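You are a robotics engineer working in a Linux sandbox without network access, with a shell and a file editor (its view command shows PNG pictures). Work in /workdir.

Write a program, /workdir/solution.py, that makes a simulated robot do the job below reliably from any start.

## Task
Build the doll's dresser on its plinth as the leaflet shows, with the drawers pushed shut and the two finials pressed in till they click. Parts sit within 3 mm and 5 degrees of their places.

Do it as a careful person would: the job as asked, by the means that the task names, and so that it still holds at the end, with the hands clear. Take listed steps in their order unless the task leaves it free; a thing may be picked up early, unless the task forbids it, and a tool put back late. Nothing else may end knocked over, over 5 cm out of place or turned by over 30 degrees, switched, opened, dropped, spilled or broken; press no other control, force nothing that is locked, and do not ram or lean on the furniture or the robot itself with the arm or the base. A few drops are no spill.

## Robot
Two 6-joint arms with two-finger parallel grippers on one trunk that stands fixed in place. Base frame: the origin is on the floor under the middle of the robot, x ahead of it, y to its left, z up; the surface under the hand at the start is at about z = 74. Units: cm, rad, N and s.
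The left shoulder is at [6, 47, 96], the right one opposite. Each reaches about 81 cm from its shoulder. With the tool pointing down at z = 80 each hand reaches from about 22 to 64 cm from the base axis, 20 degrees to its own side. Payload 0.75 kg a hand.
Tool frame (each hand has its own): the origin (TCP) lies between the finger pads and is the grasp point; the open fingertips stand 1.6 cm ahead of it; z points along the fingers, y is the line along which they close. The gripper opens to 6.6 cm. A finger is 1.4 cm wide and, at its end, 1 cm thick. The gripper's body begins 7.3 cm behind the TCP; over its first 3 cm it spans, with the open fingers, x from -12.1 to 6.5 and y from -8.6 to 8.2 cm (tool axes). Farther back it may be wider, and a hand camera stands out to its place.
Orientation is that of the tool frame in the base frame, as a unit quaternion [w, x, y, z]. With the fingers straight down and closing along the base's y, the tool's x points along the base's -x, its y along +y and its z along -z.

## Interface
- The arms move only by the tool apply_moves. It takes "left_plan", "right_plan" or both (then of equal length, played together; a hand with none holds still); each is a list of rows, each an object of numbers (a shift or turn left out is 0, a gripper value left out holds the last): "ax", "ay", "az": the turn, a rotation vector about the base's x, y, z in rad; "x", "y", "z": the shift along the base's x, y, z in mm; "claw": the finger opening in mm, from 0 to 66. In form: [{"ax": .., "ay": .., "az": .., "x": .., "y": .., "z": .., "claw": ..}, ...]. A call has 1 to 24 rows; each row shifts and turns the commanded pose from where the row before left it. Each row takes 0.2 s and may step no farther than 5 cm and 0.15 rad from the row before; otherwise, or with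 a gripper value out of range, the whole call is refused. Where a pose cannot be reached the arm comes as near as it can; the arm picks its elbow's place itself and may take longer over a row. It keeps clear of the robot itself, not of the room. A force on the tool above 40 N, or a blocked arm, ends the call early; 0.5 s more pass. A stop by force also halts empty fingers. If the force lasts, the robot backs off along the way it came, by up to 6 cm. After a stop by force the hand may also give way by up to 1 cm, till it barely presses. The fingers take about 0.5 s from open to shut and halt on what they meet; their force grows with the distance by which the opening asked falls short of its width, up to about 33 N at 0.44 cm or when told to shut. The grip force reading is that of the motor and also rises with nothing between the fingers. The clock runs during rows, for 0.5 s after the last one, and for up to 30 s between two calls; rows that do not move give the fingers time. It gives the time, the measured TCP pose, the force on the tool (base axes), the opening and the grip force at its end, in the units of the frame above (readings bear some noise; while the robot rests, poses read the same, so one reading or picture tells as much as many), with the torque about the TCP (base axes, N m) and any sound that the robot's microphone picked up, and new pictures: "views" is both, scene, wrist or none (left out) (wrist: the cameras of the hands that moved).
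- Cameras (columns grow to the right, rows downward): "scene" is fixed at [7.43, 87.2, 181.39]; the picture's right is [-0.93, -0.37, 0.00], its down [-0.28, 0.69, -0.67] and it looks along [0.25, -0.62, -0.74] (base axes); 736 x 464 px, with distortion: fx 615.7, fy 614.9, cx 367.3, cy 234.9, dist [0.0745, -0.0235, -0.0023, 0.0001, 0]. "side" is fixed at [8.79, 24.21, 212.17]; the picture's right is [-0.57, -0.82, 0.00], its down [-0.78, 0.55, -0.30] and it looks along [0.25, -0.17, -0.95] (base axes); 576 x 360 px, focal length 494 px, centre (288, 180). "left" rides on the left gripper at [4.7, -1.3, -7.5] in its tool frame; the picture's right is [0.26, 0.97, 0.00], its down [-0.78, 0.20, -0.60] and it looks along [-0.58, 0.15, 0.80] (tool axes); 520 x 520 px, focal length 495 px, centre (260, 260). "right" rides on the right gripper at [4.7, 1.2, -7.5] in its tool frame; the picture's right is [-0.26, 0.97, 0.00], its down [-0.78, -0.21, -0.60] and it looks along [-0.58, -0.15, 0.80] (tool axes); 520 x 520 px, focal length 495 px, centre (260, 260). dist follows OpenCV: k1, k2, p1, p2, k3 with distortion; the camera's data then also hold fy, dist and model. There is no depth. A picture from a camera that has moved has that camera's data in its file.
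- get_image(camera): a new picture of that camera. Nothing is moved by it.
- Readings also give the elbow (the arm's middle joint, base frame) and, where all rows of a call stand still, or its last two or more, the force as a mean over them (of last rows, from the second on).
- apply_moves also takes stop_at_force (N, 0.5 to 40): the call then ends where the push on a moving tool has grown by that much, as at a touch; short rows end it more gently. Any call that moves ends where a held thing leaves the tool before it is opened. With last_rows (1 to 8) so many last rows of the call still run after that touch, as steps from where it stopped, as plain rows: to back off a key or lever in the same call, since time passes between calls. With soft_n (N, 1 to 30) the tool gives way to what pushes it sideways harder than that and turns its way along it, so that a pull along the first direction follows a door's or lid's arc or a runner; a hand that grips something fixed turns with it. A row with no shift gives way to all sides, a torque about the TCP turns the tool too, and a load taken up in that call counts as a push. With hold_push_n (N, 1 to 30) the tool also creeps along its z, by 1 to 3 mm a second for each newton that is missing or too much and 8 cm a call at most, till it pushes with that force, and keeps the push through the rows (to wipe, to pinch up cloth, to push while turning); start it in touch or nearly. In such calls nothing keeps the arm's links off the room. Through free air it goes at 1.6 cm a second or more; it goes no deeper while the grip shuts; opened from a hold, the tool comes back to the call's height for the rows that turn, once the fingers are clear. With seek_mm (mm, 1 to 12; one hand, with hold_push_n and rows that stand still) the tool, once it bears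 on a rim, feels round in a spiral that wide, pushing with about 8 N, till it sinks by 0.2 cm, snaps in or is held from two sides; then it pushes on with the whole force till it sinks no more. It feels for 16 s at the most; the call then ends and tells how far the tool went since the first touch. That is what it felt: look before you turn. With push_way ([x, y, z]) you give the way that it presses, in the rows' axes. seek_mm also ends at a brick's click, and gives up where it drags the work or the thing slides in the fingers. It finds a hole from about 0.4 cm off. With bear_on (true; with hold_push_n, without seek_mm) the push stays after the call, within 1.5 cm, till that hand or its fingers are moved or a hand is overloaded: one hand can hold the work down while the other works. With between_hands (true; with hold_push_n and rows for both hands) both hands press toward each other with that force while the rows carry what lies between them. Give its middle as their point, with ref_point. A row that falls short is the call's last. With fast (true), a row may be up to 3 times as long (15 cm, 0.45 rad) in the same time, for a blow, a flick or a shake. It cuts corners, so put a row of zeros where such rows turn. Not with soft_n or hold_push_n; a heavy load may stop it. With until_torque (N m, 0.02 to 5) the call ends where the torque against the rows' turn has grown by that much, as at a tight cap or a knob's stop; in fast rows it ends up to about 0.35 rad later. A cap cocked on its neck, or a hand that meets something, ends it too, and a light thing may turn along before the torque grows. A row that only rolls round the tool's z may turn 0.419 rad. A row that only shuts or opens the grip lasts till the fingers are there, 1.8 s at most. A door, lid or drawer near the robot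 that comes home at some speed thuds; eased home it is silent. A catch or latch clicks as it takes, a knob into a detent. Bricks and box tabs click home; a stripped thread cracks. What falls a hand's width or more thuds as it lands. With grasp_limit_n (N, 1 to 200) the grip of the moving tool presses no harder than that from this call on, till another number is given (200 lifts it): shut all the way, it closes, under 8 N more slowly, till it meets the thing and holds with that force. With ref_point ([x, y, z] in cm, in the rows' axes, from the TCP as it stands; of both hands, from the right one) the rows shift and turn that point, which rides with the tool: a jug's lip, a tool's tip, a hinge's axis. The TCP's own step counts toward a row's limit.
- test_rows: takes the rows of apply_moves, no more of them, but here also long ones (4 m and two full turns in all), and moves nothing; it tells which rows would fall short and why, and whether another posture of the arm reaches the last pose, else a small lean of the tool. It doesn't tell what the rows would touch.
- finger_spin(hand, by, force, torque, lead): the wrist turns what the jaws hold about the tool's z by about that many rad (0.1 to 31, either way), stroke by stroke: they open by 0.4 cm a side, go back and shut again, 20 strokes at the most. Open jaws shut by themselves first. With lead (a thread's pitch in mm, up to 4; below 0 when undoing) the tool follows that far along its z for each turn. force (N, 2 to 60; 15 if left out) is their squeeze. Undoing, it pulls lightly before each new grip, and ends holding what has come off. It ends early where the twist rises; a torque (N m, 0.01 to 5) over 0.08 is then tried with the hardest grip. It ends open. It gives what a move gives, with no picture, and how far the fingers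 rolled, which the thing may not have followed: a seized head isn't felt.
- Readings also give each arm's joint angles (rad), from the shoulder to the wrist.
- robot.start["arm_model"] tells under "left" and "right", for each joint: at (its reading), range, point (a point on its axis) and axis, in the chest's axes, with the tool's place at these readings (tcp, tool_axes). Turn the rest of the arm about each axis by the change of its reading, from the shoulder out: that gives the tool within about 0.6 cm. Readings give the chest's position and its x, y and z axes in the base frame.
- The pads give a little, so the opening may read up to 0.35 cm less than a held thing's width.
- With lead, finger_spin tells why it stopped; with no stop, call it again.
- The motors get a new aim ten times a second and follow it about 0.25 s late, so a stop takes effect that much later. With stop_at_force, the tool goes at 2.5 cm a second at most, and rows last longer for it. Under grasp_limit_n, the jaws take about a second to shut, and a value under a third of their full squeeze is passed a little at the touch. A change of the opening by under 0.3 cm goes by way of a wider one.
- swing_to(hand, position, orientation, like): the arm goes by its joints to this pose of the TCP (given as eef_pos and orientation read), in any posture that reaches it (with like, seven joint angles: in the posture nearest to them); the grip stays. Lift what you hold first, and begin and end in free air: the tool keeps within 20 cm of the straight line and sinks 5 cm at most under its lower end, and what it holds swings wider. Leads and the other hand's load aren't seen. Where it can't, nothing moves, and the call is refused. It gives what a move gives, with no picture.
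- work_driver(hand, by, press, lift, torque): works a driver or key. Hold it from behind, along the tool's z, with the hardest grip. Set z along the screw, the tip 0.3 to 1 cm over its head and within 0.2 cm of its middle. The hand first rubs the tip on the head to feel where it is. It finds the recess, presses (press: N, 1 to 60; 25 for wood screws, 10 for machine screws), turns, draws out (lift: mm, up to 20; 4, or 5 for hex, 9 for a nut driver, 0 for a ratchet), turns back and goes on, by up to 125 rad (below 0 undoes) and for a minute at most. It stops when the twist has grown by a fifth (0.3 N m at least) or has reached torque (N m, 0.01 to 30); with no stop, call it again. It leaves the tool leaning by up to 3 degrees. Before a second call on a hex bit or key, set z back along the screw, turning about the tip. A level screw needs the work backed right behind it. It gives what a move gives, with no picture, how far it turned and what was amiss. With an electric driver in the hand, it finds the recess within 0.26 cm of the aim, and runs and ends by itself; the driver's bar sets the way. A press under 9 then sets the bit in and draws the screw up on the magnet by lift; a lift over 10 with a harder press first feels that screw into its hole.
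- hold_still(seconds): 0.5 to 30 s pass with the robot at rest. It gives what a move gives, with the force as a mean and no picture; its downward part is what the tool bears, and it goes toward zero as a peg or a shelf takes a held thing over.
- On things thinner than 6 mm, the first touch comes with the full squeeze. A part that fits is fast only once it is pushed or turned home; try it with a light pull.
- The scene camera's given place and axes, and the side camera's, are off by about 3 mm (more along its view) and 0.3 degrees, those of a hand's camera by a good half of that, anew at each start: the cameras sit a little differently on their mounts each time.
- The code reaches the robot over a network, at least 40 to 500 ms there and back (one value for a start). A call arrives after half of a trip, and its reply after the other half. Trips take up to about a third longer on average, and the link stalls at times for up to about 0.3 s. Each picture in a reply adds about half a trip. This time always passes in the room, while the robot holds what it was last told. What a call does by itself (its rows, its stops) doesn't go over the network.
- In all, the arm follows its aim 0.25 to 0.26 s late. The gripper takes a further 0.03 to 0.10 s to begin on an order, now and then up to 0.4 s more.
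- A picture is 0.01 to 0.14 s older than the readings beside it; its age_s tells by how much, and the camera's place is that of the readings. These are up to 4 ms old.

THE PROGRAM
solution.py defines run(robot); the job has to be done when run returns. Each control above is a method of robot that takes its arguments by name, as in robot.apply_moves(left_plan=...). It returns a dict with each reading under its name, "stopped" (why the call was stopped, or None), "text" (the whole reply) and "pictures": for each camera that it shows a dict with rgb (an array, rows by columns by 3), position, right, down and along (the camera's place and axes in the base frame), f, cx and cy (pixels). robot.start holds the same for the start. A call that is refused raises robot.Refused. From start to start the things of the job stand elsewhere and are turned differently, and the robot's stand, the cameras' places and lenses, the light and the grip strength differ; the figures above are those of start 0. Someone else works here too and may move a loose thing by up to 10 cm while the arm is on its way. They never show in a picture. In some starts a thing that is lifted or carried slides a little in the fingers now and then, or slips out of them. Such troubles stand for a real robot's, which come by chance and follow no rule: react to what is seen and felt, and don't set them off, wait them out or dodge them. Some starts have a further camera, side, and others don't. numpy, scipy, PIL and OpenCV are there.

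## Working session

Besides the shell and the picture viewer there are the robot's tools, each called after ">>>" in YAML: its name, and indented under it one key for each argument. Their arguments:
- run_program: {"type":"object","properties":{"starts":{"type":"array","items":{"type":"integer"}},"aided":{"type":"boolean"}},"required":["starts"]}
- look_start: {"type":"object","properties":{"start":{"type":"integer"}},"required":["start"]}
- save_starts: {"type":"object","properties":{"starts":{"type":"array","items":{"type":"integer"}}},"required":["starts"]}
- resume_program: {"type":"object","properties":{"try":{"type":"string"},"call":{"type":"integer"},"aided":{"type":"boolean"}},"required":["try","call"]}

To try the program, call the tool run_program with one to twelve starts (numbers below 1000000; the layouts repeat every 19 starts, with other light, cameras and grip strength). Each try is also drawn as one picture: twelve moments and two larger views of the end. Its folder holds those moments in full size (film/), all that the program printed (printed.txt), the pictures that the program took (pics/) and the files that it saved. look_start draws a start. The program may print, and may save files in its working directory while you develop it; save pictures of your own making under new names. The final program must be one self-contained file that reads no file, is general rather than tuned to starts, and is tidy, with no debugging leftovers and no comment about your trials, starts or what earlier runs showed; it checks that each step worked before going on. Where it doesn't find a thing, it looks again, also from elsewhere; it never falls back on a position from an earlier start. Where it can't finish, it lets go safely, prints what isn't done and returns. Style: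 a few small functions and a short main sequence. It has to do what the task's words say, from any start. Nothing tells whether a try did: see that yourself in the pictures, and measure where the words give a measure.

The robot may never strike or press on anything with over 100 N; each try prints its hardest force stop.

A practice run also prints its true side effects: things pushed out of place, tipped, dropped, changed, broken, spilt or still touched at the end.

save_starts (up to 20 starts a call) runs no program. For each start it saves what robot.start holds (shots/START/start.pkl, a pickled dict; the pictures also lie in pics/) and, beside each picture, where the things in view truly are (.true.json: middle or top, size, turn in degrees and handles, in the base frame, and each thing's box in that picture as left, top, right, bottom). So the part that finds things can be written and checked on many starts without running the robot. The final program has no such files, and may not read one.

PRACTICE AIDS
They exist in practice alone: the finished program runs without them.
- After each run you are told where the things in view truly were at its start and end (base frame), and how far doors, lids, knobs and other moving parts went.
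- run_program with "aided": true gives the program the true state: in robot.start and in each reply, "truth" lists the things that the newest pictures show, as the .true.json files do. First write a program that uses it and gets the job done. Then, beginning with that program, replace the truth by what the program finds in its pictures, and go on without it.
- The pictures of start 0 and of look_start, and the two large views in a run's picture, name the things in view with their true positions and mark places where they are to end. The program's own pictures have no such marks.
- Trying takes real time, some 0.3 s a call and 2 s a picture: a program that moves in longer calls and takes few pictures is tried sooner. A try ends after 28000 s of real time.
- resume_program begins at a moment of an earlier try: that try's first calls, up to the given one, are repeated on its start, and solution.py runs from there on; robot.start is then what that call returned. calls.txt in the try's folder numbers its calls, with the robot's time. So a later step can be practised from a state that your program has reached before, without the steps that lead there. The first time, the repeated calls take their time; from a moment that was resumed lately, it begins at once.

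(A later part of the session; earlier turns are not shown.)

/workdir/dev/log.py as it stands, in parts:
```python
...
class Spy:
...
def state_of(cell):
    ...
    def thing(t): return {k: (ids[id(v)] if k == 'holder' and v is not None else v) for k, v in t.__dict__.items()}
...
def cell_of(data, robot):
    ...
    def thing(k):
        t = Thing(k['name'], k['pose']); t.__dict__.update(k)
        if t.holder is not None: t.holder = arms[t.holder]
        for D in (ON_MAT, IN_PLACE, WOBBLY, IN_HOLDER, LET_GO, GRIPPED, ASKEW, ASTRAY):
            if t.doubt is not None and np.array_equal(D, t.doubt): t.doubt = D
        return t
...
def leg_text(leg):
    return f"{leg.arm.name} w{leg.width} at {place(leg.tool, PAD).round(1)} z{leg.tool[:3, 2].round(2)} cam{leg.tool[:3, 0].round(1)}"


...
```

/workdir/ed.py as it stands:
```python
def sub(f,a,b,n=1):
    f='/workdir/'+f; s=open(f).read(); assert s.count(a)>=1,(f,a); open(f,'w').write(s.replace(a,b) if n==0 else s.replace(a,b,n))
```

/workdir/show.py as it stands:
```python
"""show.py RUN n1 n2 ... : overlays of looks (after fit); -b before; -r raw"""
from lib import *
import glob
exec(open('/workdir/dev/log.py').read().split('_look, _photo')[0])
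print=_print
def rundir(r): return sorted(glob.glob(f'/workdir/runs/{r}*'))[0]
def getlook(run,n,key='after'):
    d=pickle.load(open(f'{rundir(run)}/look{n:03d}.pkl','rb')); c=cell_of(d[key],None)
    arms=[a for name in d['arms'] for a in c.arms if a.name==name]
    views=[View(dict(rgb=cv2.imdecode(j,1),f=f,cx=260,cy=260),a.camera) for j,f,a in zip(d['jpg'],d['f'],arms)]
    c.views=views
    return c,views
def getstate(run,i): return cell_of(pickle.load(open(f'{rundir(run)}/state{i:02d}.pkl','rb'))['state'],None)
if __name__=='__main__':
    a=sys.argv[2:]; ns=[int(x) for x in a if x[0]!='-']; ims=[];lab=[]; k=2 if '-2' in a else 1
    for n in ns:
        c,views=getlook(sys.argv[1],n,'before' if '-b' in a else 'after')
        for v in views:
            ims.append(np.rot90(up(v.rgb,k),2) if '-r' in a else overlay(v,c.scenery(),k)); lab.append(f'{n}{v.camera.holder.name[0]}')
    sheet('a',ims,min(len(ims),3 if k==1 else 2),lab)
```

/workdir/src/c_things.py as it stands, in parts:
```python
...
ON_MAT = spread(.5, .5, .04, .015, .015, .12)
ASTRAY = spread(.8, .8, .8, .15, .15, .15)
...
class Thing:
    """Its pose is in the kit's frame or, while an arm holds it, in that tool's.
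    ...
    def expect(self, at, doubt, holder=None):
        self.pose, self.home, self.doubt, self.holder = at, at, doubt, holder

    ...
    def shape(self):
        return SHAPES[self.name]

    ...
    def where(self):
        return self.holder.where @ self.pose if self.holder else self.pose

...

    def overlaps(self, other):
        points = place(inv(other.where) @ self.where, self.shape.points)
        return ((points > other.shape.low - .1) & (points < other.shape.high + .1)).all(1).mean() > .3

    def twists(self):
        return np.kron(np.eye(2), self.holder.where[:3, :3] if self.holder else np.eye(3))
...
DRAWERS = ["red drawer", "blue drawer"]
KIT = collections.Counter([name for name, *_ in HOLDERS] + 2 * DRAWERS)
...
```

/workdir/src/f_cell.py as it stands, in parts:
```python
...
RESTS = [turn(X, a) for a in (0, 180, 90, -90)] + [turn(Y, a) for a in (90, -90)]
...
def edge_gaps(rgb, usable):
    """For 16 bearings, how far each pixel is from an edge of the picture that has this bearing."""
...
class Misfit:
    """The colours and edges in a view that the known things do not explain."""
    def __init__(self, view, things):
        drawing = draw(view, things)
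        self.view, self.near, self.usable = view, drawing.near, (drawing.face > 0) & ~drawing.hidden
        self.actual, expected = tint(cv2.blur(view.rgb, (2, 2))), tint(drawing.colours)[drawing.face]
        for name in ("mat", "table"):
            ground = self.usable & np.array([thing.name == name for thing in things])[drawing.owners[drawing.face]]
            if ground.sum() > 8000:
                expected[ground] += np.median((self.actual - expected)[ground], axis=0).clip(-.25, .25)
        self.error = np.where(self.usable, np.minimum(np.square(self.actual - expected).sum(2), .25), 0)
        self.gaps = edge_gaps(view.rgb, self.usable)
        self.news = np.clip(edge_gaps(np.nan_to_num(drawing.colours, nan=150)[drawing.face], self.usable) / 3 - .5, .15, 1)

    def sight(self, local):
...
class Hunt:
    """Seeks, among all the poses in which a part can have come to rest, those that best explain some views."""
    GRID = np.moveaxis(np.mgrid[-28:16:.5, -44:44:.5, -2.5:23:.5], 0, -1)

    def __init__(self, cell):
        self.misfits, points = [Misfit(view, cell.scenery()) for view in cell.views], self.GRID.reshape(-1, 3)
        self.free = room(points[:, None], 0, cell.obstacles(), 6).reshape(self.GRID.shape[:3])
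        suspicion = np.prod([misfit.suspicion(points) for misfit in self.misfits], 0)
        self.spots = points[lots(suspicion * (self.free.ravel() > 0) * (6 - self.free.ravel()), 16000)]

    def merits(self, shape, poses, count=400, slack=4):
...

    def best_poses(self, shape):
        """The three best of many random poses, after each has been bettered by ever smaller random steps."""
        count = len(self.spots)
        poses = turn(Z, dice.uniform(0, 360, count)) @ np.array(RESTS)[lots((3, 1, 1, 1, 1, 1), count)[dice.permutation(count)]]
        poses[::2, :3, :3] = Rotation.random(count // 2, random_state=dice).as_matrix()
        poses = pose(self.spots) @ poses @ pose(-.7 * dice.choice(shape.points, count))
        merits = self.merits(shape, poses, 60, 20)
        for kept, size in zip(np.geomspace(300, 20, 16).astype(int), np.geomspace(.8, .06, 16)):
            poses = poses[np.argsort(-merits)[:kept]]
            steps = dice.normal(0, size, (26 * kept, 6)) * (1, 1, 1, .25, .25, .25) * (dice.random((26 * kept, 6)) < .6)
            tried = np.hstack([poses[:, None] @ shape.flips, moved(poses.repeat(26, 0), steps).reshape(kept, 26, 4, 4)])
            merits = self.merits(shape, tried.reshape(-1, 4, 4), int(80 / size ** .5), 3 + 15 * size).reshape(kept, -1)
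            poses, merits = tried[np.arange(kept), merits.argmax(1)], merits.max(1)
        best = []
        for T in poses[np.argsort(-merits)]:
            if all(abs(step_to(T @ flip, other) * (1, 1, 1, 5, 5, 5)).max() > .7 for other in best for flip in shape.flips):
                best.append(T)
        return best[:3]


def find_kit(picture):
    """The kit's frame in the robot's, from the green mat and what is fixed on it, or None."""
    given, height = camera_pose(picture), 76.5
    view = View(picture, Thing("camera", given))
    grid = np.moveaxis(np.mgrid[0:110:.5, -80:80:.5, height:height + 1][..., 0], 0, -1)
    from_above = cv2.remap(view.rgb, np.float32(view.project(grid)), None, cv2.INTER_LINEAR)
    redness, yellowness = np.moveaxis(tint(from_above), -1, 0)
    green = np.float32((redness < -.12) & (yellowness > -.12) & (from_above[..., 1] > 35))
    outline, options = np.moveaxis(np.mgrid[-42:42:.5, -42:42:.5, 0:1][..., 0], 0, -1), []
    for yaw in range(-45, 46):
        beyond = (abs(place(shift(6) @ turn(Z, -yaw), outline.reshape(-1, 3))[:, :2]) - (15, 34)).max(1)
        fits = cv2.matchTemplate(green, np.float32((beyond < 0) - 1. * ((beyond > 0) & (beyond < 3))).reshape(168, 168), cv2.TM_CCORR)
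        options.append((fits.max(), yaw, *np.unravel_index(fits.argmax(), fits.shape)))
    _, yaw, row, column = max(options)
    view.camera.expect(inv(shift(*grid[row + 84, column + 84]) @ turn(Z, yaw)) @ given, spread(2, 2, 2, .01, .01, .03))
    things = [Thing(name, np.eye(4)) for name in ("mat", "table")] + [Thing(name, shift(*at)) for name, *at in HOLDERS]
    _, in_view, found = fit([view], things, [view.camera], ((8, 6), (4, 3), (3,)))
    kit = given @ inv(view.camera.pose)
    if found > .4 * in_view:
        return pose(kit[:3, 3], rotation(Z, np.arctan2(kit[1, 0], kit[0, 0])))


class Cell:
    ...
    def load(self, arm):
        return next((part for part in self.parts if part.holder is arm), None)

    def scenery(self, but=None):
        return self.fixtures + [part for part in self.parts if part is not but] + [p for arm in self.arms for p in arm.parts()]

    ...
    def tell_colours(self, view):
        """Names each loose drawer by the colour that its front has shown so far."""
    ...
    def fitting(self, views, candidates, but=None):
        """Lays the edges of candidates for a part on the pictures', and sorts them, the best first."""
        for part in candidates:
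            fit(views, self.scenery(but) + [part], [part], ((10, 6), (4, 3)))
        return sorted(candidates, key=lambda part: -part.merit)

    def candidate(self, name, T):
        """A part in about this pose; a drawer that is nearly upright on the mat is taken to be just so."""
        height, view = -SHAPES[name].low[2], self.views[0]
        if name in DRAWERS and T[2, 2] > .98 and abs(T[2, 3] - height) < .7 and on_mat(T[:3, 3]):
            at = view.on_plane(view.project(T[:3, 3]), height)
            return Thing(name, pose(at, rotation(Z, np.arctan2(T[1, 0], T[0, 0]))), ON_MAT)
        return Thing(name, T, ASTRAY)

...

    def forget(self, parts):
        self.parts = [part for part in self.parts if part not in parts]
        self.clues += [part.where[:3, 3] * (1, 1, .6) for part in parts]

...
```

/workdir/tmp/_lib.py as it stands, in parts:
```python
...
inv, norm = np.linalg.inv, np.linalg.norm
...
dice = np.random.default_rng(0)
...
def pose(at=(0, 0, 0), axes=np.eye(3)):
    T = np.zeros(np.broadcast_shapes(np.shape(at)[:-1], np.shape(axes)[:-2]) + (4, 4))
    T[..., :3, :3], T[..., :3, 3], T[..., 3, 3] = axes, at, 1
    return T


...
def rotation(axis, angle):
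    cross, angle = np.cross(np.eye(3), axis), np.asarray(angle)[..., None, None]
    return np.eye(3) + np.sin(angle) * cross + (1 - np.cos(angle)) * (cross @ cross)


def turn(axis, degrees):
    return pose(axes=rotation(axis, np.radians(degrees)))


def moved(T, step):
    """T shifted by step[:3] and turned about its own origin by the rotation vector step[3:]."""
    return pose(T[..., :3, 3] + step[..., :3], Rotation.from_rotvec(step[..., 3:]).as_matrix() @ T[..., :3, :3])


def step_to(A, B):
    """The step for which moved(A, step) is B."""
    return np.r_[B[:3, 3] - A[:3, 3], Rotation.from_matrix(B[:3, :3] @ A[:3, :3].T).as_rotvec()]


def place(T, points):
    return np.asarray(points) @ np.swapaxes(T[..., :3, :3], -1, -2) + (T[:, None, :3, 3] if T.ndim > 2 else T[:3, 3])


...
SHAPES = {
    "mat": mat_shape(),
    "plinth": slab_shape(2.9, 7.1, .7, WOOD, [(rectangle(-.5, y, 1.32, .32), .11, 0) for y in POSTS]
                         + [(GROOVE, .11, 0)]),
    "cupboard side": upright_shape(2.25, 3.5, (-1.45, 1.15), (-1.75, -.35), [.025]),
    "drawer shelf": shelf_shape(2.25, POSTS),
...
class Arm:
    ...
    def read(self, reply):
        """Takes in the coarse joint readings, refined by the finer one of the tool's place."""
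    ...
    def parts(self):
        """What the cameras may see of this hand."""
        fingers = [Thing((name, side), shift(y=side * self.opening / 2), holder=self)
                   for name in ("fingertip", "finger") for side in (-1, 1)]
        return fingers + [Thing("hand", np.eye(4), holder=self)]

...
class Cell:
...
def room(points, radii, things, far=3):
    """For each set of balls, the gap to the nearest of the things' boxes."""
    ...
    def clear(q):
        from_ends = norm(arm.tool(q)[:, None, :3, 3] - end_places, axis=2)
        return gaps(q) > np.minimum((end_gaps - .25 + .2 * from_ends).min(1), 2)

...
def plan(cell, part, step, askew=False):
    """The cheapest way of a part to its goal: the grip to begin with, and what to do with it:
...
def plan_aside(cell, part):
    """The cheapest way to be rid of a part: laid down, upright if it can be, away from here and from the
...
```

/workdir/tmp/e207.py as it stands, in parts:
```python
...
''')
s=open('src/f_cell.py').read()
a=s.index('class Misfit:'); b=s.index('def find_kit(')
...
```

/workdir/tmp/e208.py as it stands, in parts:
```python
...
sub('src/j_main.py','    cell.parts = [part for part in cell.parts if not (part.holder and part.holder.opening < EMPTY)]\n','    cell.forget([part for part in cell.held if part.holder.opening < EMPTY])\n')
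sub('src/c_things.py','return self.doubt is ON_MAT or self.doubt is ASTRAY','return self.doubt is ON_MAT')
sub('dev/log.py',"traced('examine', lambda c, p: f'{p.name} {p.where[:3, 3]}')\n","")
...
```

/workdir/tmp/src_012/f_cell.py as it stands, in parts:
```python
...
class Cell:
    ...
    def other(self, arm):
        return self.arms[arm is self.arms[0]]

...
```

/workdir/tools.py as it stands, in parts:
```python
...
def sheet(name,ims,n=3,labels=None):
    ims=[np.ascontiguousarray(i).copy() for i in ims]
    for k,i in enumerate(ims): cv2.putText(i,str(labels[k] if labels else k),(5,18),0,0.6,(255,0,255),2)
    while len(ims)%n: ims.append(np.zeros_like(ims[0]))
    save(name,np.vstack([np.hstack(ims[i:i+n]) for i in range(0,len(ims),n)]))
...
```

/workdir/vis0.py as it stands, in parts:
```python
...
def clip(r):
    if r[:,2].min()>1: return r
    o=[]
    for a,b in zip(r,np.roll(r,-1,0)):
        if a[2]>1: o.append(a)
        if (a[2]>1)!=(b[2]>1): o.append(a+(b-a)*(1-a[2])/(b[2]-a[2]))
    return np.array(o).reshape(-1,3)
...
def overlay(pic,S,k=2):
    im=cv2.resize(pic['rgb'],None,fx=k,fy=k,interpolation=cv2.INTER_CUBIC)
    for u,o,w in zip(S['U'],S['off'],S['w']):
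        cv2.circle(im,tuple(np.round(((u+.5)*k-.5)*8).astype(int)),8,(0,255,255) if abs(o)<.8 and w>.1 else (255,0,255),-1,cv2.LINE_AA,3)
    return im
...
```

```bash
cd /workdir && cat > tmp/e209.py <<'EOF'
from ed import sub
s=open('src/f_cell.py').read()
a=s.index('    def best_poses('); b=s.index('def find_kit(')
s=s[:a]+'''    def best_poses(self, shape, upright):
        """The three best of many random poses, after each has been bettered by ever smaller random steps."""
        def allowed(T):
            T = T.reshape(-1, 4, 4)
            return pose(T[:, :3, 3] * (1, 1, 0) - shape.low * Z, rotation(Z, np.arctan2(T[:, 1, 0], T[:, 0, 0]))) if upright else T

        count, rounds = len(self.spots), 8 if upright else 16
        poses = turn(Z, dice.uniform(0, 360, count)) @ dice.choice(RESTS[:1] * 2 + RESTS, count)
        poses[::2, :3, :3] = Rotation.random(count // 2, random_state=dice).as_matrix()
        poses = allowed(pose(self.spots) @ poses @ pose(-.7 * dice.choice(shape.points, count)))
        merits = self.merits(shape, poses, 60, 20)
        for kept, size in zip(np.geomspace(20 * rounds, 20, rounds).astype(int), np.geomspace(.8, .06, rounds)):
            poses = poses[np.argsort(-merits)[:kept]]
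            steps = dice.normal(0, size, (26 * kept, 6)) * (1, 1, 1, .25, .25, .25) * (dice.random((26 * kept, 6)) < .6)
            poses = allowed(np.hstack([poses[:, None] @ shape.flips, moved(poses.repeat(26, 0), steps).reshape(kept, 26, 4, 4)]))
            merits = self.merits(shape, poses, int(80 / size ** .5), 3 + 15 * size).reshape(kept, 30)
            poses, merits = poses[30 * np.arange(kept) + merits.argmax(1)], merits.max(1)
        best = []
        for T in poses[np.argsort(-merits)]:
            if all(abs(step_to(T @ flip, other) * (1, 1, 1, 5, 5, 5)).max() > .7 for other in best for flip in shape.flips):
                best.append(T)
        return best[:3]

    def borne_out(self, part):
        return self.merits(part.shape, part.pose[None]) > part.edges_in_view * (.3 if part.shape.is_round else 2)


'''+s[b:]
a=s.index('    def candidate('); b=s.index('    def forget(')
s=s[:a]+'''    def finds(self, hunt, names, upright):
        """Parts of these kinds that the last pictures seem to show, the best first."""
        poses = [(name, T @ flip) for name in sorted(names) for T in hunt.best_poses(SHAPES[name], upright) for flip in SHAPES[name].flips]
        candidates = [Thing(name, T, ON_MAT if upright else ASTRAY) for name, T in poses
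                      if T[2, 2] > 0 or not (upright or "shelf" in name)]
        return [part for part in self.fitting(self.views, candidates)
                if (part.clearly_seen if upright else part.seen) and hunt.borne_out(part)]

    def search(self):
        """Looks in the last pictures for the lost parts: first for drawers that stand on the mat, then for anything
        that has fallen anyhow. That takes two pictures; what needs a closer look is noted as a clue."""
        while self.lost:
            hunt, names = Hunt(self), set(self.lost)
            for part in self.finds(hunt, names & set(DRAWERS), True) or self.finds(hunt, names, False):
                if part.clearly_seen and (part.doubt is ON_MAT or len(self.views) > 1):
                    break
                self.clues.append(part.pose[:3, 3])
                return
            else:
                return
            part.expect(part.pose, ON_MAT)
            self.parts.append(part)
            for view in self.views:
                self.tell_colours(view)

'''+s[b:]
s=s.replace('''            for part in self.finds(hunt, names & set(DRAWERS), True) or self.finds(hunt, names, False):
                if part.clearly_seen and (part.doubt is ON_MAT or len(self.views) > 1):
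                    break
                self.clues.append(part.pose[:3, 3])
                return
            else:
                return
''','''            part, *_ = self.finds(hunt, names & set(DRAWERS), True) or self.finds(hunt, names, False) or [None]
            if not (part and part.clearly_seen and (part.doubt is ON_MAT or len(self.views) > 1)):
                self.clues += [part.pose[:3, 3]] if part else []
                return
''')
s=s.replace("np.mgrid[-28:16:.5, -44:44:.5, -2.5:23:.5]","np.mgrid[-27:11:.5, -44:44:.5, -2.5:22:.5]")
open('src/f_cell.py','w').write(s)
EOF
PYTHONPATH=. python3 tmp/e209.py
export OMP_NUM_THREADS=1 OPENBLAS_NUM_THREADS=1; (timeout 570 python3 tmp/t95.py runs/022_* > tmp/o1.txt 2>&1 & timeout 570 python3 tmp/t95.py runs/023_* > tmp/o2.txt 2>&1; wait); cat tmp/o1.txt tmp/o2.txt
```

```text
022_start57 1 15s new 2 old 2  | 111/117 0.12 0 | 101/107 0.14 0 
022_start57 2 4s new 2 old 2  | 146/152 0.16 -0 | 127/128 0.24 -0 
022_start58 1 15s new 2 old 2  | 104/107 0.11 0 | 69/76 0.16 -1 
022_start58 2 4s new 2 old 2  | 143/147 0.06 0 | 54/56 0.08 1 
022_start59 1 15s new 2 old 2  | 109/111 0.24 0 | 32/40 0.37 -2 [[4.5, 16.9, 12.7]]
022_start59 2 4s new 2 old 2  | 103/119 0.15 0 | 109/114 0.10 -0 
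022_start60 1 17s new 1 old 1  | 55/55 0.15 1 
022_start60 2 15s new 2 old 2  | 122/126 0.25 0 | 120/122 0.27 0 
022_start60 3 2s new 1 old 1  | 112/116 0.07 0 
022_start61 1 18s new 1 old 1  | 100/103 0.11 0 [[4.2, 16.6, 11.4]]
022_start61 2 15s new 2 old 2  | 126/128 0.17 0 | 119/122 0.24 0 
022_start61 3 2s new 1 old 1  | 105/110 0.06 -0 
022_start62 1 15s new 2 old 2  | 105/109 0.29 0 | 83/92 0.16 -0 
022_start62 2 10s new 1 old 1  | 41/43 0.14 1 
022_start62 3 3s new 1 old 1  | 39/39 0.14 -0 
022_start63 1 17s new 1 old 1  | 140/141 0.34 0 [[9.2, 1.0, 2.9]]
022_start63 2 10s new 3 old 3  | 130/132 0.18 -0 | 112/117 0.16 0 | 42/42 0.09 -0 
022_start64 1 17s new 3 old 3  | 103/104 0.12 0 | 81/82 0.19 0 | 63/68 0.03 0 [[4.5, 17.7, 12.2]]
022_start64 2 2s new 1 old 1  | 115/117 0.06 0 
022_start66 1 18s new 1 old 1  | 112/119 0.21 0 [[-9.9, 30.1, 3.8]]
022_start66 2 15s new 2 old 2  | 129/151 0.17 -0 | 108/117 0.06 0 
022_start66 3 2s new 1 old 1  | 128/129 0.02 1 
022_start72 1 17s new 1 old 1  | 62/66 0.25 -0 [[3.4, 31.5, 10.2]]
022_start72 2 15s new 2 old 2  | 117/122 0.18 1 | 131/132 0.13 0 [[7.5, -8.4, 5.1]]
022_start72 3 2s new 1 old 1  | 119/125 0.06 1 
022_start73 1 16s new 1 old 1  | 127/129 0.05 -0 [[6.3, 16.6, 10.1]]
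022_start73 2 14s new 2 old 2  | BAD 144/145 0.45 -0 | 79/85 0.38 -0 
022_start73 3 2s new 1 old 1  | 129/131 0.02 1 
022_start75 1 17s new 1 old 1  | 92/101 0.35 0 
022_start75 2 15s new 2 old 2  | 107/114 0.18 -0 | 86/97 0.11 -0 [[-20.0, -32.8, 3.2]]
022_start75 3 2s new 1 old 1  | 121/131 0.04 -0 
023_start76 1 15s new 2 old 2  | 115/119 0.15 0 | 97/104 0.23 -0 
023_start76 2 4s new 2 old 2  | 141/156 0.12 -0 | 125/129 0.12 -0 
023_start77 1 15s new 2 old 2  | 105/110 0.25 0 | 68/75 0.36 -0 
023_start77 2 4s new 2 old 2  | 145/146 0.13 -0 | 35/37 0.34 1 
023_start78 1 15s new 2 old 2  | 108/111 0.12 -0 | 27/34 0.25 -1 
023_start78 2 14s new 2 old 2  | 96/99 0.14 0 | 97/125 0.23 -0 
023_start78 3 2s new 1 old 1  | 86/95 0.07 -0 
023_start79 1 17s new 1 old 1  | 59/63 0.05 0 [[3.7, 17.0, 12.5]]
023_start79 2 15s new 2 old 2  | 130/132 0.33 0 | 131/131 0.34 0 
023_start79 3 2s new 1 old 1  | 97/98 0.06 0 
023_start80 1 17s new 1 old 1  | 102/106 0.30 0 
023_start80 2 18s new 3 old 2  | 128/128 0.30 0 | 95/95 0.23 0 | 20/23 0.31 0 [[12.8, -21.2, 4.4]]
023_start80 3 2s new 1 old 1  | 103/108 0.08 -0 
023_start81 1 14s new 2 old 2  | 113/115 0.15 0 | 78/87 0.25 -1 
023_start81 2 9s new 1 old 1  | 39/46 0.17 -0 
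023_start81 3 3s new 1 old 1  | 47/48 0.11 -0 
023_start83 1 17s new 3 old 3  | 103/107 0.21 0 | 78/79 0.14 -0 | 52/55 0.23 1 
023_start83 2 2s new 1 old 1  | 116/118 0.07 0 
023_start84 1 17s new 1 old 1  | 99/111 0.28 0 [[11.8, 3.0, 1.8]]
023_start84 2 14s new 2 old 3  | 143/144 0.08 -0 | 112/112 0.10 0 [[12.1, -17.2, 1.9]]
023_start85 1 17s new 1 old 1  | 109/125 0.27 1 
023_start85 2 15s new 2 old 2  | 125/129 0.12 0 | 113/113 0.13 0 [[-18.3, -31.6, 2.7]]
023_start85 3 2s new 1 old 1  | 117/124 0.08 0 
023_start86 1 15s new 2 old 1  | 108/112 0.05 0 | 22/25 0.09 0 
023_start86 2 14s new 2 old 2  | 99/100 0.18 -0 | 80/81 0.21 -0 
023_start86 3 2s new 1 old 1  | 135/137 0.04 0 
023_start91 1 17s new 1 old 1  | 99/100 0.11 -0 
023_start91 2 14s new 2 old 2  | 116/119 0.03 0 | 127/127 0.06 0 [[12.4, -1.9, 0.3]]
023_start91 3 2s new 1 old 1  | 119/122 0.04 0 
023_start94 1 17s new 1 old 1  | 98/103 0.30 0 
023_start94 2 14s new 2 old 2  | 102/114 0.32 0 | 88/94 0.39 0 [[-19.6, -32.4, 3.3]]
023_start94 3 2s new 1 old 1  | 128/135 0.06 0 
```

```bash
cd /workdir && cat > tmp/e210.py <<'EOF'
from ed import sub
sub('src/f_cell.py','''        return [part for part in self.fitting(self.views, candidates)
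                if (part.clearly_seen if upright else part.seen) and hunt.borne_out(part)]''','''        return [part for part in self.fitting(self.views, candidates) if part.clearly_seen and hunt.borne_out(part)]''')
sub('src/f_cell.py','''            part, *_ = self.finds(hunt, names & set(DRAWERS), True) or self.finds(hunt, names, False) or [None]
            if not (part and part.clearly_seen and (part.doubt is ON_MAT or len(self.views) > 1)):
                self.clues += [part.pose[:3, 3]] if part else []
                return
            part.expect(part.pose, ON_MAT)
            self.parts.append(part)
''','''            found = (self.finds(hunt, names & set(DRAWERS), True) or self.finds(hunt, names, False))[:1]
            if not found or found[0].doubt is ASTRAY and len(self.views) < 2:
                self.clues += [part.pose[:3, 3] for part in found]
                return
            found[0].expect(found[0].pose, ON_MAT)
            self.parts += found
''')
sub('src/c_things.py','''    def overlaps(self, other):
        points = place(inv(other.where) @ self.where, self.shape.points)
        return ((points > other.shape.low - .1) & (points < other.shape.high + .1)).all(1).mean() > .3

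''','')
EOF
PYTHONPATH=. python3 tmp/e210.py; grep -n "on_plane\|overlaps" src/*.py
cat > tmp/t96.py <<'EOF'
"""find, then store cell for planning"""
import sys,time,os; sys.path.insert(0,'/workdir')
from show import *
cases=pickle.load(open('tmp/cases.pkl','rb'))
sel=sys.argv[1:]
for run,n,name,at,yaw,tilt,known in cases:
    if f'{run[-2:]}:{n}' not in sel: continue
    f=f'tmp/found_{run[-2:]}_{n}.pkl'
    if not os.path.exists(f):
        c,views=getlook(run,n)
        c.parts=[p for p in c.parts if not (p.lying and (p.name==name and (norm(p.where[:3,3]-at)<8 or p.name not in DRAWERS)))]
        old=list(c.parts); KIT.clear(); KIT.update(p.name for p in c.parts); KIT[name]+=1
        c.search(); pickle.dump(state_of(c),open(f,'wb'))
    c=cell_of(pickle.load(open(f,'rb')),None); part=c.parts[-1]; c.setbacks=1
    step=next(s for s in c.open_steps if s.name==name)
    t=time.time(); txt=''
    for askew in (False,True):
        p=plan(c,part,step,askew); txt+=f' plan {p.cost:.1f} {type(p.then).__name__}'
        if np.isfinite(p.cost): txt+=' '+leg_text(p.leg); break
    else:
        txt+=f' aside {plan_aside(c,part).cost:.1f}'
    print(f'{run[-2:]}:{n}',name,part.where[:3,3].round(1),yaw,tilt,f'{time.time()-t:.0f}s',txt,flush=True)
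EOF
export OMP_NUM_THREADS=1 OPENBLAS_NUM_THREADS=1; (timeout 570 python3 tmp/t96.py 81:19 77:24 77:91 79:20 91:13 91:84 76:26 85:172 86:28 86:63 > tmp/o1.txt 2>&1 & timeout 570 python3 tmp/t96.py 78:27 76:50 79:69 83:41 84:12 84:41 84:50 94:50 78:115 81:119 > tmp/o2.txt 2>&1; wait); cat tmp/o1.txt tmp/o2.txt
```

```text
src/e_vision.py:37:    def on_plane(self, pixel, height):
76:26 drawer shelf [  8.1 -18.4   2.1] -88.0 14 12s  plan inf NoneType plan inf NoneType aside inf
Traceback (most recent call last):
  File "/workdir/tmp/t96.py", line 19, in <module>
    if np.isfinite(p.cost): txt+=' '+leg_text(p.leg); break
                                     ^^^^^^^^
NameError: name 'leg_text' is not defined
Traceback (most recent call last):
  File "/workdir/tmp/t96.py", line 19, in <module>
    if np.isfinite(p.cost): txt+=' '+leg_text(p.leg); break
                                     ^^^^^^^^
NameError: name 'leg_text' is not defined
```

```bash
cd /workdir && sed -i 's/txt+=. .+leg_text(p.leg)/txt+=f" {p.leg.arm.name} w{p.leg.width} z{(part.where@p.leg.tool)[:3,2].round(2)}"/' tmp/t96.py && cat > tmp/t97.py <<'EOF'
import sys,time,os; sys.path.insert(0,'/workdir')
from show import *
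c,views=getlook('023_start76',26)
c2=cell_of(pickle.load(open('tmp/found_76_26.pkl','rb')),None)
print([(p.name,p.pose[:3,3].round(1).tolist(),round(p.edges_found),round(p.edges_in_view)) for p in c2.parts if p.lying])
sheet('a',[overlay(v,c.fixtures+c2.parts+[q for a in c.arms for q in a.parts()],2) for v in views],2,['',''])
c.parts=c2.parts[:-1]
for k in range(3):
    h=Hunt(c); Ts=h.best_poses(SHAPES['drawer shelf'],False)
    print([(T[:3,3].round(1).tolist(),round(h.merits(SHAPES['drawer shelf'],T[None])[0])) for T in Ts], h.merits(SHAPES['drawer shelf'],c2.parts[-1].pose[None]))
EOF
python3 tmp/t97.py
```

```text
[('red drawer', [-7.8, 21.4, 1.5], 0, 0), ('red drawer', [-8.9, 30.1, 1.5], 0, 0), ('blue drawer', [-17.5, -30.9, 1.5], 0, 0), ('blue drawer', [-8.5, -30.8, 1.5], 97, 99), ('drawer shelf', [8.1, -18.4, 2.1], 93, 134)]
[([9.6, -20.4, 4.2], 1239), ([8.3, -18.4, 2.0], 1411), ([10.5, -17.6, 3.6], 1436)] [1084.98]
[([6.4, -14.2, 2.9], 1453), ([4.3, -16.6, 4.1], 1513), ([6.3, -18.4, 3.1], 1440)] [1079.93]
[([7.6, -15.8, 5.0], 1536), ([9.1, -16.3, 4.3], 1621), ([8.9, -23.2, 4.4], 1293)] [1133.55]
```

View /workdir/tmp/a.png

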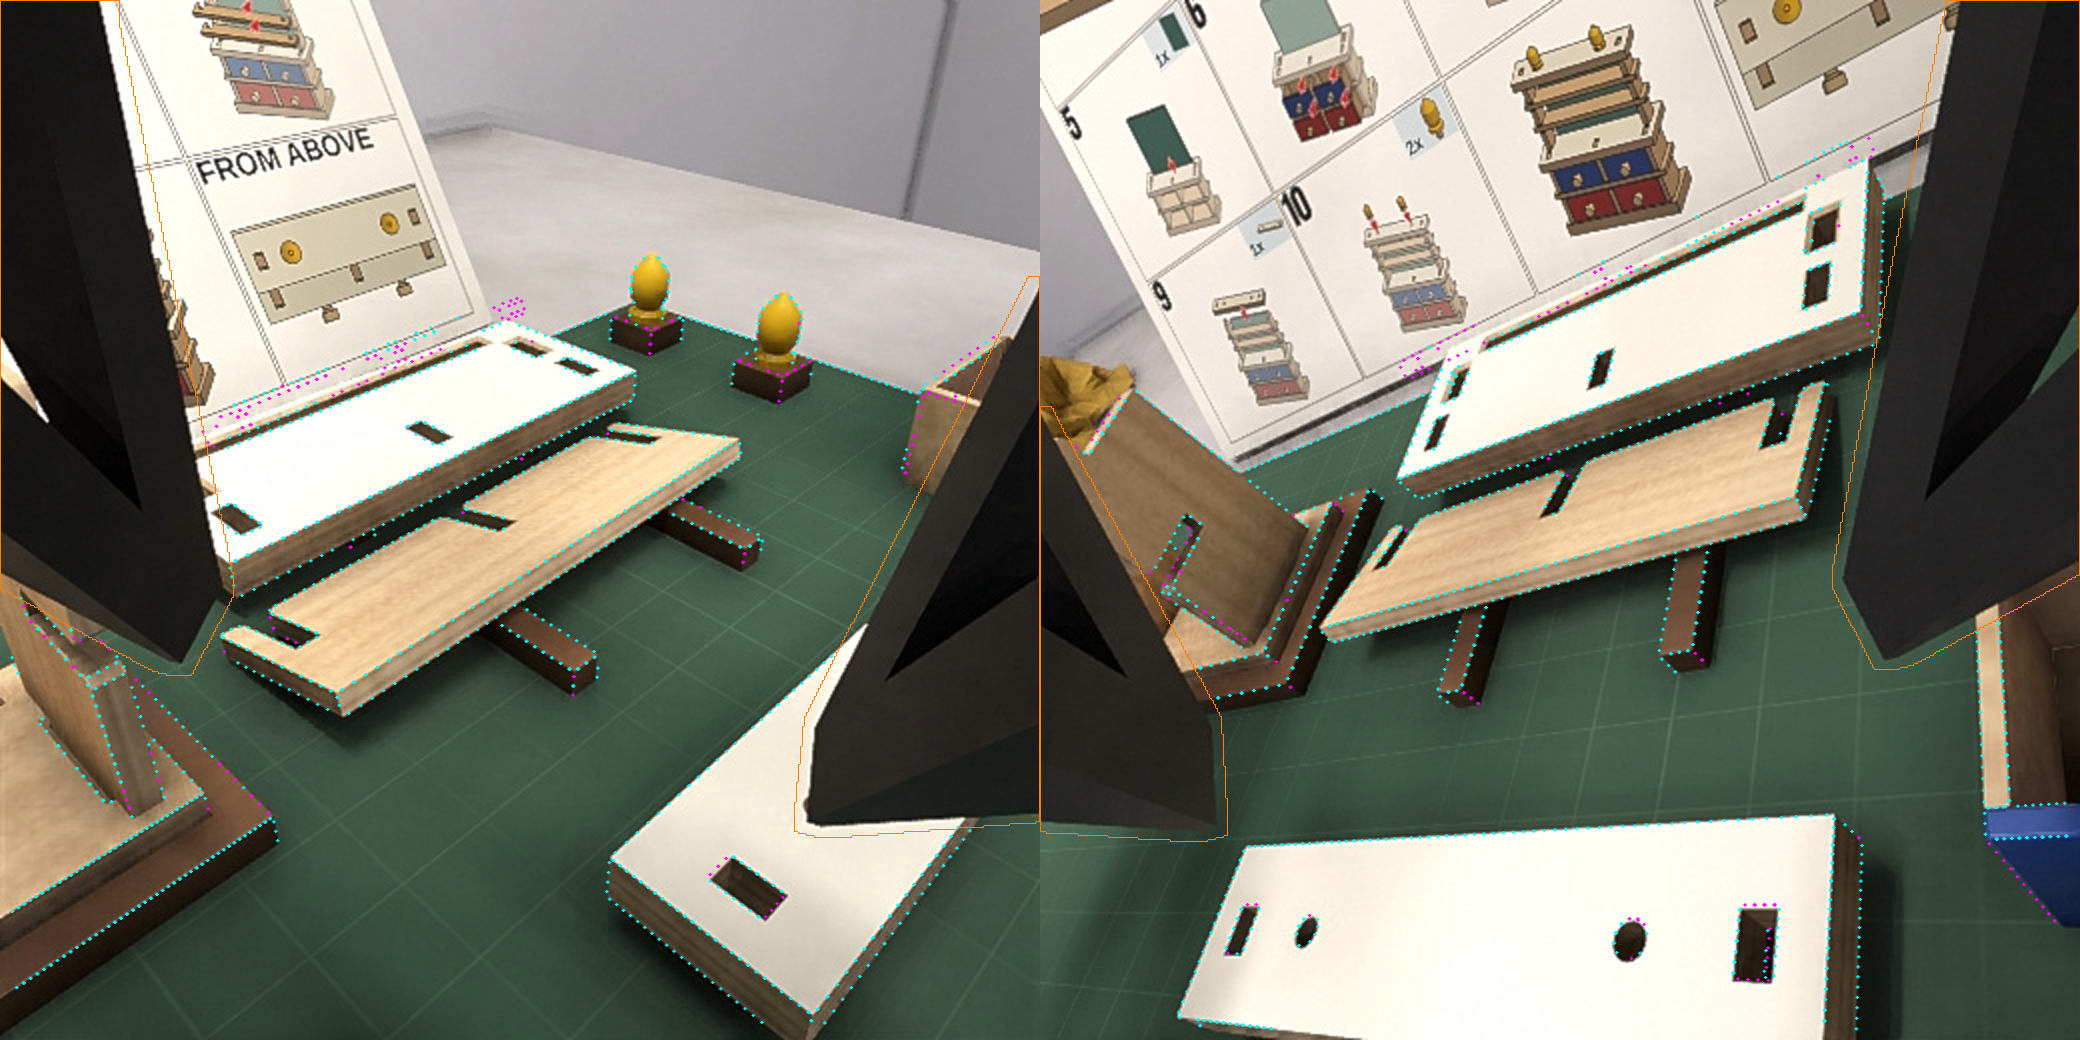

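```bash
cd /workdir && cat > tmp/e211.py <<'EOF'
from ed import sub
sub('src/f_cell.py','''        for name in ("mat", "table"):
            ground = self.usable & np.array([thing.name == name for thing in things])[drawing.owners[drawing.face]]
            if ground.sum() > 8000:
                expected[ground] += np.median((self.actual - expected)[ground], axis=0).clip(-.25, .25)
''','''        names = np.array([str(thing.name) for thing in things])[drawing.owners]
        mat, table, leaflet = [self.usable & (names == name)[drawing.face] for name in ("mat", "table", "leaflet")]
        for ground in [ground for ground in (mat, table, leaflet) if ground.sum() > 8000]:
            expected[ground] += np.median((self.actual - expected)[ground], axis=0).clip(-.25, .25)
''')
sub('src/f_cell.py','''        self.news = np.clip(edge_gaps(np.nan_to_num(drawing.colours, nan=150)[drawing.face], self.usable) / 3 - .5, .15, 1)
''','''        known = edge_gaps(np.nan_to_num(drawing.colours, nan=150)[drawing.face], self.usable) * ~leaflet
        self.news = np.clip(known / 3 - .5, .15, 1)
''')
sub('src/f_cell.py','''        self.misfits, points = [Misfit(view, cell.scenery()) for view in cell.views], self.GRID.reshape(-1, 3)
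''','''        self.misfits = [Misfit(view, cell.scenery() + cell.keep_off[1:]) for view in cell.views]
        points = self.GRID.reshape(-1, 3)
''')
sub('src/e_vision.py','''
    def on_plane(self, pixel, height):
        """Where the ray through a pixel meets a level plane."""
        C = self.camera.where
        ray = C[:3, :3] @ np.append((pixel - self.centre) / self.f, 1)
        return C[:3, 3] + ray * (height - C[2, 3]) / ray[2]
''','')
EOF
PYTHONPATH=. python3 tmp/e211.py; grep -n on_plane fake.py; python3 tmp/t97.py; sed -i 's/p.lying and (p.name==name/(p.lying or p.doubt is ASTRAY) and (p.name==name/' tmp/t94.py tmp/t96.py; rm tmp/found_*; export OMP_NUM_THREADS=1 OPENBLAS_NUM_THREADS=1; (timeout 500 python3 tmp/t96.py 81:19 77:24 77:91 79:20 91:13 91:84 76:26 85:172 86:28 86:63 > tmp/o1.txt 2>&1 & timeout 500 python3 tmp/t96.py 78:27 76:50 79:69 83:41 84:12 84:41 84:50 94:50 78:115 81:119 > tmp/o2.txt 2>&1; wait); cat tmp/o1.txt tmp/o2.txt
```

```text
[('red drawer', [-7.8, 21.4, 1.5], 0, 0), ('red drawer', [-8.9, 30.1, 1.5], 0, 0), ('blue drawer', [-17.5, -30.9, 1.5], 0, 0), ('blue drawer', [-8.5, -30.8, 1.5], 97, 99), ('drawer shelf', [8.1, -18.4, 2.1], 93, 134)]
[([-3.1, -12.1, 5.9], 609), ([-4.4, -15.1, 2.9], 692), ([-4.9, -10.8, 3.3], 501)] [0.]
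[([-4.7, -17.9, 3.2], 502), ([-2.4, -13.3, 4.6], 615), ([-4.6, -15.8, 2.8], 601)] [0.]
[([-4.8, -15.6, 3.3], 438), ([-0.9, -10.0, 3.5], 483), ([-1.3, -14.7, 3.8], 499)] [0.]
76:26 drawer shelf [ -0.5 -17.1   0.9] -88.0 14 12s  plan inf NoneType plan inf NoneType aside inf
77:24 rack side [-12.6  24.9   4.9] -90.0 0 1s  plan 1.4 NoneType left w0.6 z[ 0.58 -0.   -0.81]
77:91 rack side [ -1.3 -10.2   4.9] -89.0 0 1s  plan 1.0 NoneType left w0.6 z[ 0.86  0.01 -0.5 ]
79:20 drawer shelf [ -7.4 -13.4   1.4] -79.0 32 13s  plan inf NoneType plan inf NoneType aside inf
81:19 cupboard side [-16.3  19.8   4.4] -89.0 39 5s  plan 10.0 Leg left w4.5 z[-0.01  0.46 -0.89]
85:172 plate shelf [-19.7 -14.2   0.7] -91.0 22 45s  plan inf NoneType plan 18.3 Leg right w2.4 z[ 0.14  0.78 -0.61]
86:28 rack side [-1.3  0.   9.7] 172.0 90 11s  plan 9.0 Leg left w2.4 z[-0.01 -0.1  -1.  ]
86:63 plate shelf [-14.  -16.4   0.3] -91.0 180 49s  plan inf NoneType plan inf NoneType aside inf
91:13 cupboard side [-12.7   9.    4.4] -88.0 0 1s  plan 0.5 NoneType left w0.6 z[ 0.41  0.01 -0.91]
91:84 cupboard side [-6.8 19.5  2.3] -85.0 90 1s  plan 6.5 NoneType left w0.6 z[-0.5  -0.05 -0.87]
76:50 blue drawer [-6.3 -3.1  2.5] -91.0 49 4s  plan 5.0 NoneType left w5.5 z[ 0.87 -0.02 -0.5 ]
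78:27 rack side [ 0.3 -1.1 10.1] -1.0 90 11s  plan 19.3 Leg left w2.4 z[ 0.11 -0.46 -0.88]
78:115 cornice [-11.5 -16.    1.1] -88.0 5 1s  plan 1.6 NoneType right w3.7 z[-0.01  0.72 -0.69]
79:69 blue drawer [-6.2 -3.2  2.2] -89.0 40 4s  plan 4.2 Berth left w5.5 z[ 0.63  0.01 -0.77]
81:119 cupboard side [-4.5 -5.1  2.5] 159.0 90 5s  plan 17.3 Leg right w4.5 z[-0.23  0.42 -0.88]
83:41 drawer shelf [-3.8 22.9  3.4] -90.0 0 1s  plan 0.9 NoneType left w4.5 z[ 0.   -0.5  -0.87]
84:12 cupboard side [-16.3  11.8   4.6] -90.0 9 1s  plan 1.0 NoneType left w0.6 z[ 0.59  0.13 -0.8 ]
84:41 cupboard side [-15.8  10.9   1.3] 90.0 103 2s  plan 5.4 NoneType left w4.5 z[ 0.06  0.52 -0.85]
84:50 cupboard side [-18.5   7.8   0.9] 58.0 95 5s  plan 10.2 Leg left w4.5 z[ 0.01  0.32 -0.95]
94:50 finial [ -3.7 -26.6   0.8] -85.0 90 165s  plan inf NoneType plan 18.4 NoneType right w1.4 z[ 0.09  0.   -1.  ]
```

```bash
cd /workdir && cat > tmp/t98.py <<'EOF'
import sys,time,os; sys.path.insert(0,'/workdir')
from show import *
for a in sys.argv[1:]:
    c=cell_of(pickle.load(open(f"tmp/found_{a.replace(':','_')}.pkl",'rb')),None); part=c.parts[-1]; c.setbacks=1
    step=next(s for s in c.open_steps if s.name==part.name); known=c.parts
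    print(a,part.name,part.pose[:3].round(2).tolist())
    for thing in known[:-1]:
        gap=room(place(part.where,part.shape.points)[None],0,[thing],5)[0]
        if gap<4 and thing.goal is None:
            c.parts=known; aside=plan_aside(c,thing).cost
            c.parts=[p for p in known if p is not thing]
            print('   without',thing.name,f'gap {gap:.1f} aside {aside:.1f}',[f'{plan(c,part,step,k).cost:.1f}' for k in (False,True)],flush=True)
    c.parts=[part]; print('   alone',[f'{plan(c,part,step,k).cost:.1f}' for k in (False,True)],flush=True)
EOF
export OMP_NUM_THREADS=1 OPENBLAS_NUM_THREADS=1; (timeout 500 python3 tmp/t98.py 76:26 79:20 > tmp/o1.txt 2>&1 & timeout 500 python3 tmp/t98.py 86:63 > tmp/o2.txt 2>&1; wait); cat tmp/o1.txt tmp/o2.txt
```

```text
76:26 drawer shelf [[0.97, -0.03, 0.24, -0.54], [0.03, 1.0, 0.0, -17.12], [-0.24, 0.01, 0.97, 0.93]]
   without worktop gap 0.4 aside inf ['inf', '21.1']
   alone ['inf', '16.7']
79:20 drawer shelf [[0.84, -0.18, 0.51, -7.45], [0.16, 0.98, 0.09, -13.45], [-0.52, 0.0, 0.86, 1.45]]
   without cornice gap 0.1 aside 5.7 ['inf', 'inf']
   without red drawer gap 2.0 aside 0.2 ['inf', 'inf']
   alone ['inf', 'inf']
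86:63 plate shelf [[-1.0, -0.01, -0.01, -14.04], [0.01, -1.0, 0.0, -16.41], [-0.01, 0.0, 1.0, 0.33]]
   without cornice gap 0.2 aside inf ['7.5', '7.9']
   alone ['7.4', '7.7']
```

```bash
cd /workdir && cat f.sh; grep -n "look2[2-8]\b" runs/023_start78/log.txt | cut -c1-30; awk '/look22 /,/look28 /' runs/023_start78/log.txt | cut -c1-200
```

```text
#!/bin/bash
# f.sh RUN fromcall tocall [width] : compact log between calls
awk -v a=$2 -v b=$3 '{n=substr($1,2)+0} n>=a&&n<=b' runs/$1*/log.txt | grep -v "joints allow" | sed -E 's/ +/ /g; s/changed [^t]*//; s/plate shelf/ps/g; s/rack side/rs/g; s/drawer shelf/ds/g; s/cupboard side/cs/g; s/^\[([0-9]+) [0-9]+s\]/\1/; s/true-est/T/; s/ F \[.*open/ o/; s/; the commanded.*//' | cut -c1-${4:-130}
115:[112 268s]  look22 l +0.2 
119:[115 280s]  look23 l +0.6 
125:[125 308s]  look24 l +0.0 
131:[130 317s]  look25 l -2.3 
137:[135 325s]  look26 l +1.6 
140:[139 336s]  look27 l +0.6 
148:[143 345s]  look28 l +1.1 
[112 268s]  look22 l +0.2 +0.1 -0.0|+0.1 -0.0 +0.0 r -0.3 -0.1 +0.4|-0.0 +0.0 -0.1 all 1509/1584
[112 268s]      worktop 920/966 togo 0.02 off +0.3 -0.1 +0.2|-0.0 -0.5 +0.1 changed +0.0 +0.2 -0.2|+0.2 -0.5 -0.0 true-est -0.3 +0.1 -0.2 yaw 0 tilt 0
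[112 268s] === STEP 3 rack side
[112 268s] take rack side at [-16.6  27.    5.1] left w0.6 at [-0.3  0.   2.7] z[ 0.81  0.   -0.59] cam[-0.6  0.  -0.8]
[115 280s]  look23 l +0.6 +2.1 +1.3|+0.1 +0.1 +0.4 all 497/575
[115 280s]      rack side 81/98 at [-16.65  27.01   5.1 ] [ 0.1  0.1 -0.2] changed -0.5 +0.1 +0.0|+0.1 +0.1 -0.2 true-est +0.5 -0.1 -0.0 yaw 0 tilt 0
[116 282s]        l move +15.2 -3.8 -11.4 miss +1.3 +1.3 -0.9|+0.2 +0.1 -0.1 F [-4.0, 4.5, 3.9] open 1.64/0.1 
[117 285s]        l move +10.9 -1.3 -7.9 miss -0.7 +0.5 -0.3|+0.2 +0.3 -0.0 F [-3.8, 3.7, 3.0] open 1.64/0.1 
[119 290s]        l move +0.0 -0.0 +33.0 miss -0.2 +1.5 -1.1|-0.1 -0.0 +0.2 F [0.9, 2.8, -7.5] open 0.53/28.0 
[119 290s] fit_in rack side to [ 0.8 -6.2 13.4]
[125 308s]  look24 l +0.0 +0.0 +0.0|+0.0 +0.0 +0.0 r +0.8 +0.1 +1.0|+0.1 -0.2 +0.1 all 206/223
[125 308s]      rack side 61/76 togo 1.97 off -3.0 -2.5 +19.7|+0.2 +1.2 -0.2 changed +0.3 +0.1 +0.6|-0.4 +1.2 -0.1 true-est -1.0 -3.5 +3.3 yaw -1 tilt 1
[125 308s] pass_gate 0.9
[126 313s]        l move +2.3 +2.6 -7.4 miss +0.3 -1.8 +1.7|-0.3 -0.1 -0.1 F [3.6, -6.7, -0.4] open 0.53/27.9 
[127 315s]        l move -0.3 +1.8 -1.7 miss -0.6 +0.4 +0.2|+0.1 -0.1 -0.1 F [0.7, -2.0, 2.8] open 0.53/28.4 
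[128 317s]        l move +0.6 -0.4 -8.7 miss +0.3 -0.7 +1.4|+0.1 -0.4 -0.4 F [3.1, -6.0, 5.0] open 0.53/28.3 
[130 317s]  look25 l -2.3 -0.2 -6.2|+0.1 +0.7 +0.1 r +0.3 -0.0 +0.0|+0.0 +0.1 +0.0 all 216/242
[130 317s]      rack side 60/78 togo -0.12 off -2.0 -0.8 -1.0|+0.0 +1.1 -0.3 changed -0.0 +0.0 +0.3|+0.1 +0.8 -0.1 true-est +2.0 -4.2 +10.0 yaw -1 tilt 2
[130 317s] let_go 
[132 323s]        l move -9.8 +0.1 +6.9 miss +0.5 +1.6 +0.2|-0.2 +0.1 +0.2 F [11.1, -20.0, -1.4] open 1.57/0.1 
[133 325s]        l move -18.8 +0.2 +13.3 miss +1.6 +0.8 -0.8|+0.1 -0.0 -0.1 F [9.7, -18.3, -1.7] open 1.57/0.1 
[133 325s] seat 
[135 325s]  look26 l +1.6 +5.5 -2.4|+0.8 +0.2 +0.8 r +0.2 -0.0 -0.0|+0.0 +0.1 +0.0 all 174/214
[135 325s]      rack side 22/55 togo -0.07 off +0.0 -0.6 -0.8|-0.2 +0.0 -0.0 changed +2.0 +0.3 +0.2|-0.3 -1.1 +0.3 true-est -2.0 +48.6 -36.2 yaw 89 tilt 90
[135 325s] view_closely 
[139 336s]  look27 l +0.6 -7.3 +9.1|-1.8 -1.5 -1.3 r -0.5 -0.7 -0.8|-0.1 +0.3 -0.0 all 967/1261 MISSED rack side 18/190
[139 336s]      rack side 18/190 togo -0.10 off -0.2 +0.8 -1.4|+0.5 +0.2 -0.0 changed -0.2 +1.3 -0.6|+0.7 +0.2 -0.0 true-est -1.8 +47.2 -35.6 yaw 89 tilt 90
[139 336s]      search ['rack side'] -> ['rack side [-2.98  0.04  1.71] [ -0. 127. 127.] true-est +35.8 -14.4 +79.9 yaw 89 tilt 90']
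[139 336s]    MISHAP in seat the rack side is not in its joints
[139 336s] PRINT Trying again: the rack side is not in its joints.
[139 336s] recover 
[139 336s] examine rack side [-2.98  0.04  1.71]
[139 336s] view_closely 
[143 345s]  look28 l +1.1 +0.6 +1.2|+0.3 -0.3 +0.2 r -0.2 +0.1 -0.4|-0.2 -0.1 +0.1 all 1474/1790 MISSED rack side 78/233
```

```bash
cd /workdir && grep -n "stopped\|!!" runs/023_start80/log.txt | cut -c1-260 | tail -12; grep -n "MISHAP\|PRINT" runs/023_start94/log.txt | cut -c1-160 | tail -14
```

```text
65:[65 187s]    MISHAP in travel the left arm stopped: injected drop
171:[178 494s]    MISHAP in travel the left arm stopped: injected drop
215:[226 669s]    !! apply_moves stopped in row 7 (left hand): the force on the tool passed its limit at 40 N (the readings are from after the stop); the commanded pose is now the measured one ['stopped in row 7 (left hand): the force on the tool passed its li
216:[226 669s] PRINT Trying again: the left arm stopped: stopped in row 7 (left hand): the force on the tool passed its limit at 40 N (the readings are from after the stop); the commanded pose is now the measured one.
223:[234 713s]    !! apply_moves stopped in row 4 (left hand): the force on the tool passed its limit at 40 N (the readings are from after the stop); the commanded pose is now the measured one ['stopped in row 4 (left hand): the force on the tool passed its li
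224:[234 713s]    MISHAP in travel the left arm stopped: stopped in row 4 (left hand): the force on the tool passed its limit at 40 N (the readings are from after the stop); the commanded pose is now the measured one
225:[234 713s]    MISHAP in fit_in the left arm stopped: stopped in row 4 (left hand): the force on the tool passed its limit at 40 N (the readings are from after the stop); the commanded pose is now the measured one
226:[234 713s] PRINT Trying again: the left arm stopped: stopped in row 4 (left hand): the force on the tool passed its limit at 40 N (the readings are from after the stop); the commanded pose is now the measured one.
242:[257 801s]    !! apply_moves None ['heard: snap'] 
261:[276 854s]    MISHAP in travel the right arm stopped: injected drop
332:[351 1136s]    !! apply_moves None ['heard: snap'] 
179:[175 458s]    MISHAP in hand_over the right arm stopped: injected drop
180:[175 458s] PRINT Trying again: the right arm stopped: injected drop.
205:[197 517s]    MISHAP in take the left arm does not get there
206:[197 517s]    MISHAP in hand_over the left arm does not get there
207:[197 517s] PRINT Trying again: the left arm does not get there.
256:[250 684s]    MISHAP in travel the right arm stopped: injected drop
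257:[250 684s]    MISHAP in lay_down the right arm stopped: injected drop
258:[250 684s] PRINT Trying again: the right arm stopped: injected drop.
332:[325 941s]    MISHAP in take the right arm does not get its fingers round the finial
333:[325 941s] PRINT Trying again: the right arm does not get its fingers round the finial.
350:[337 986s]    MISHAP in take the right arm does not get its fingers round the finial
351:[337 986s] PRINT Trying again: the right arm does not get its fingers round the finial.
362:[352 1038s] PRINT Trying again: the right arm stopped: injected drop.
407:[398 1160s] PRINT end
```

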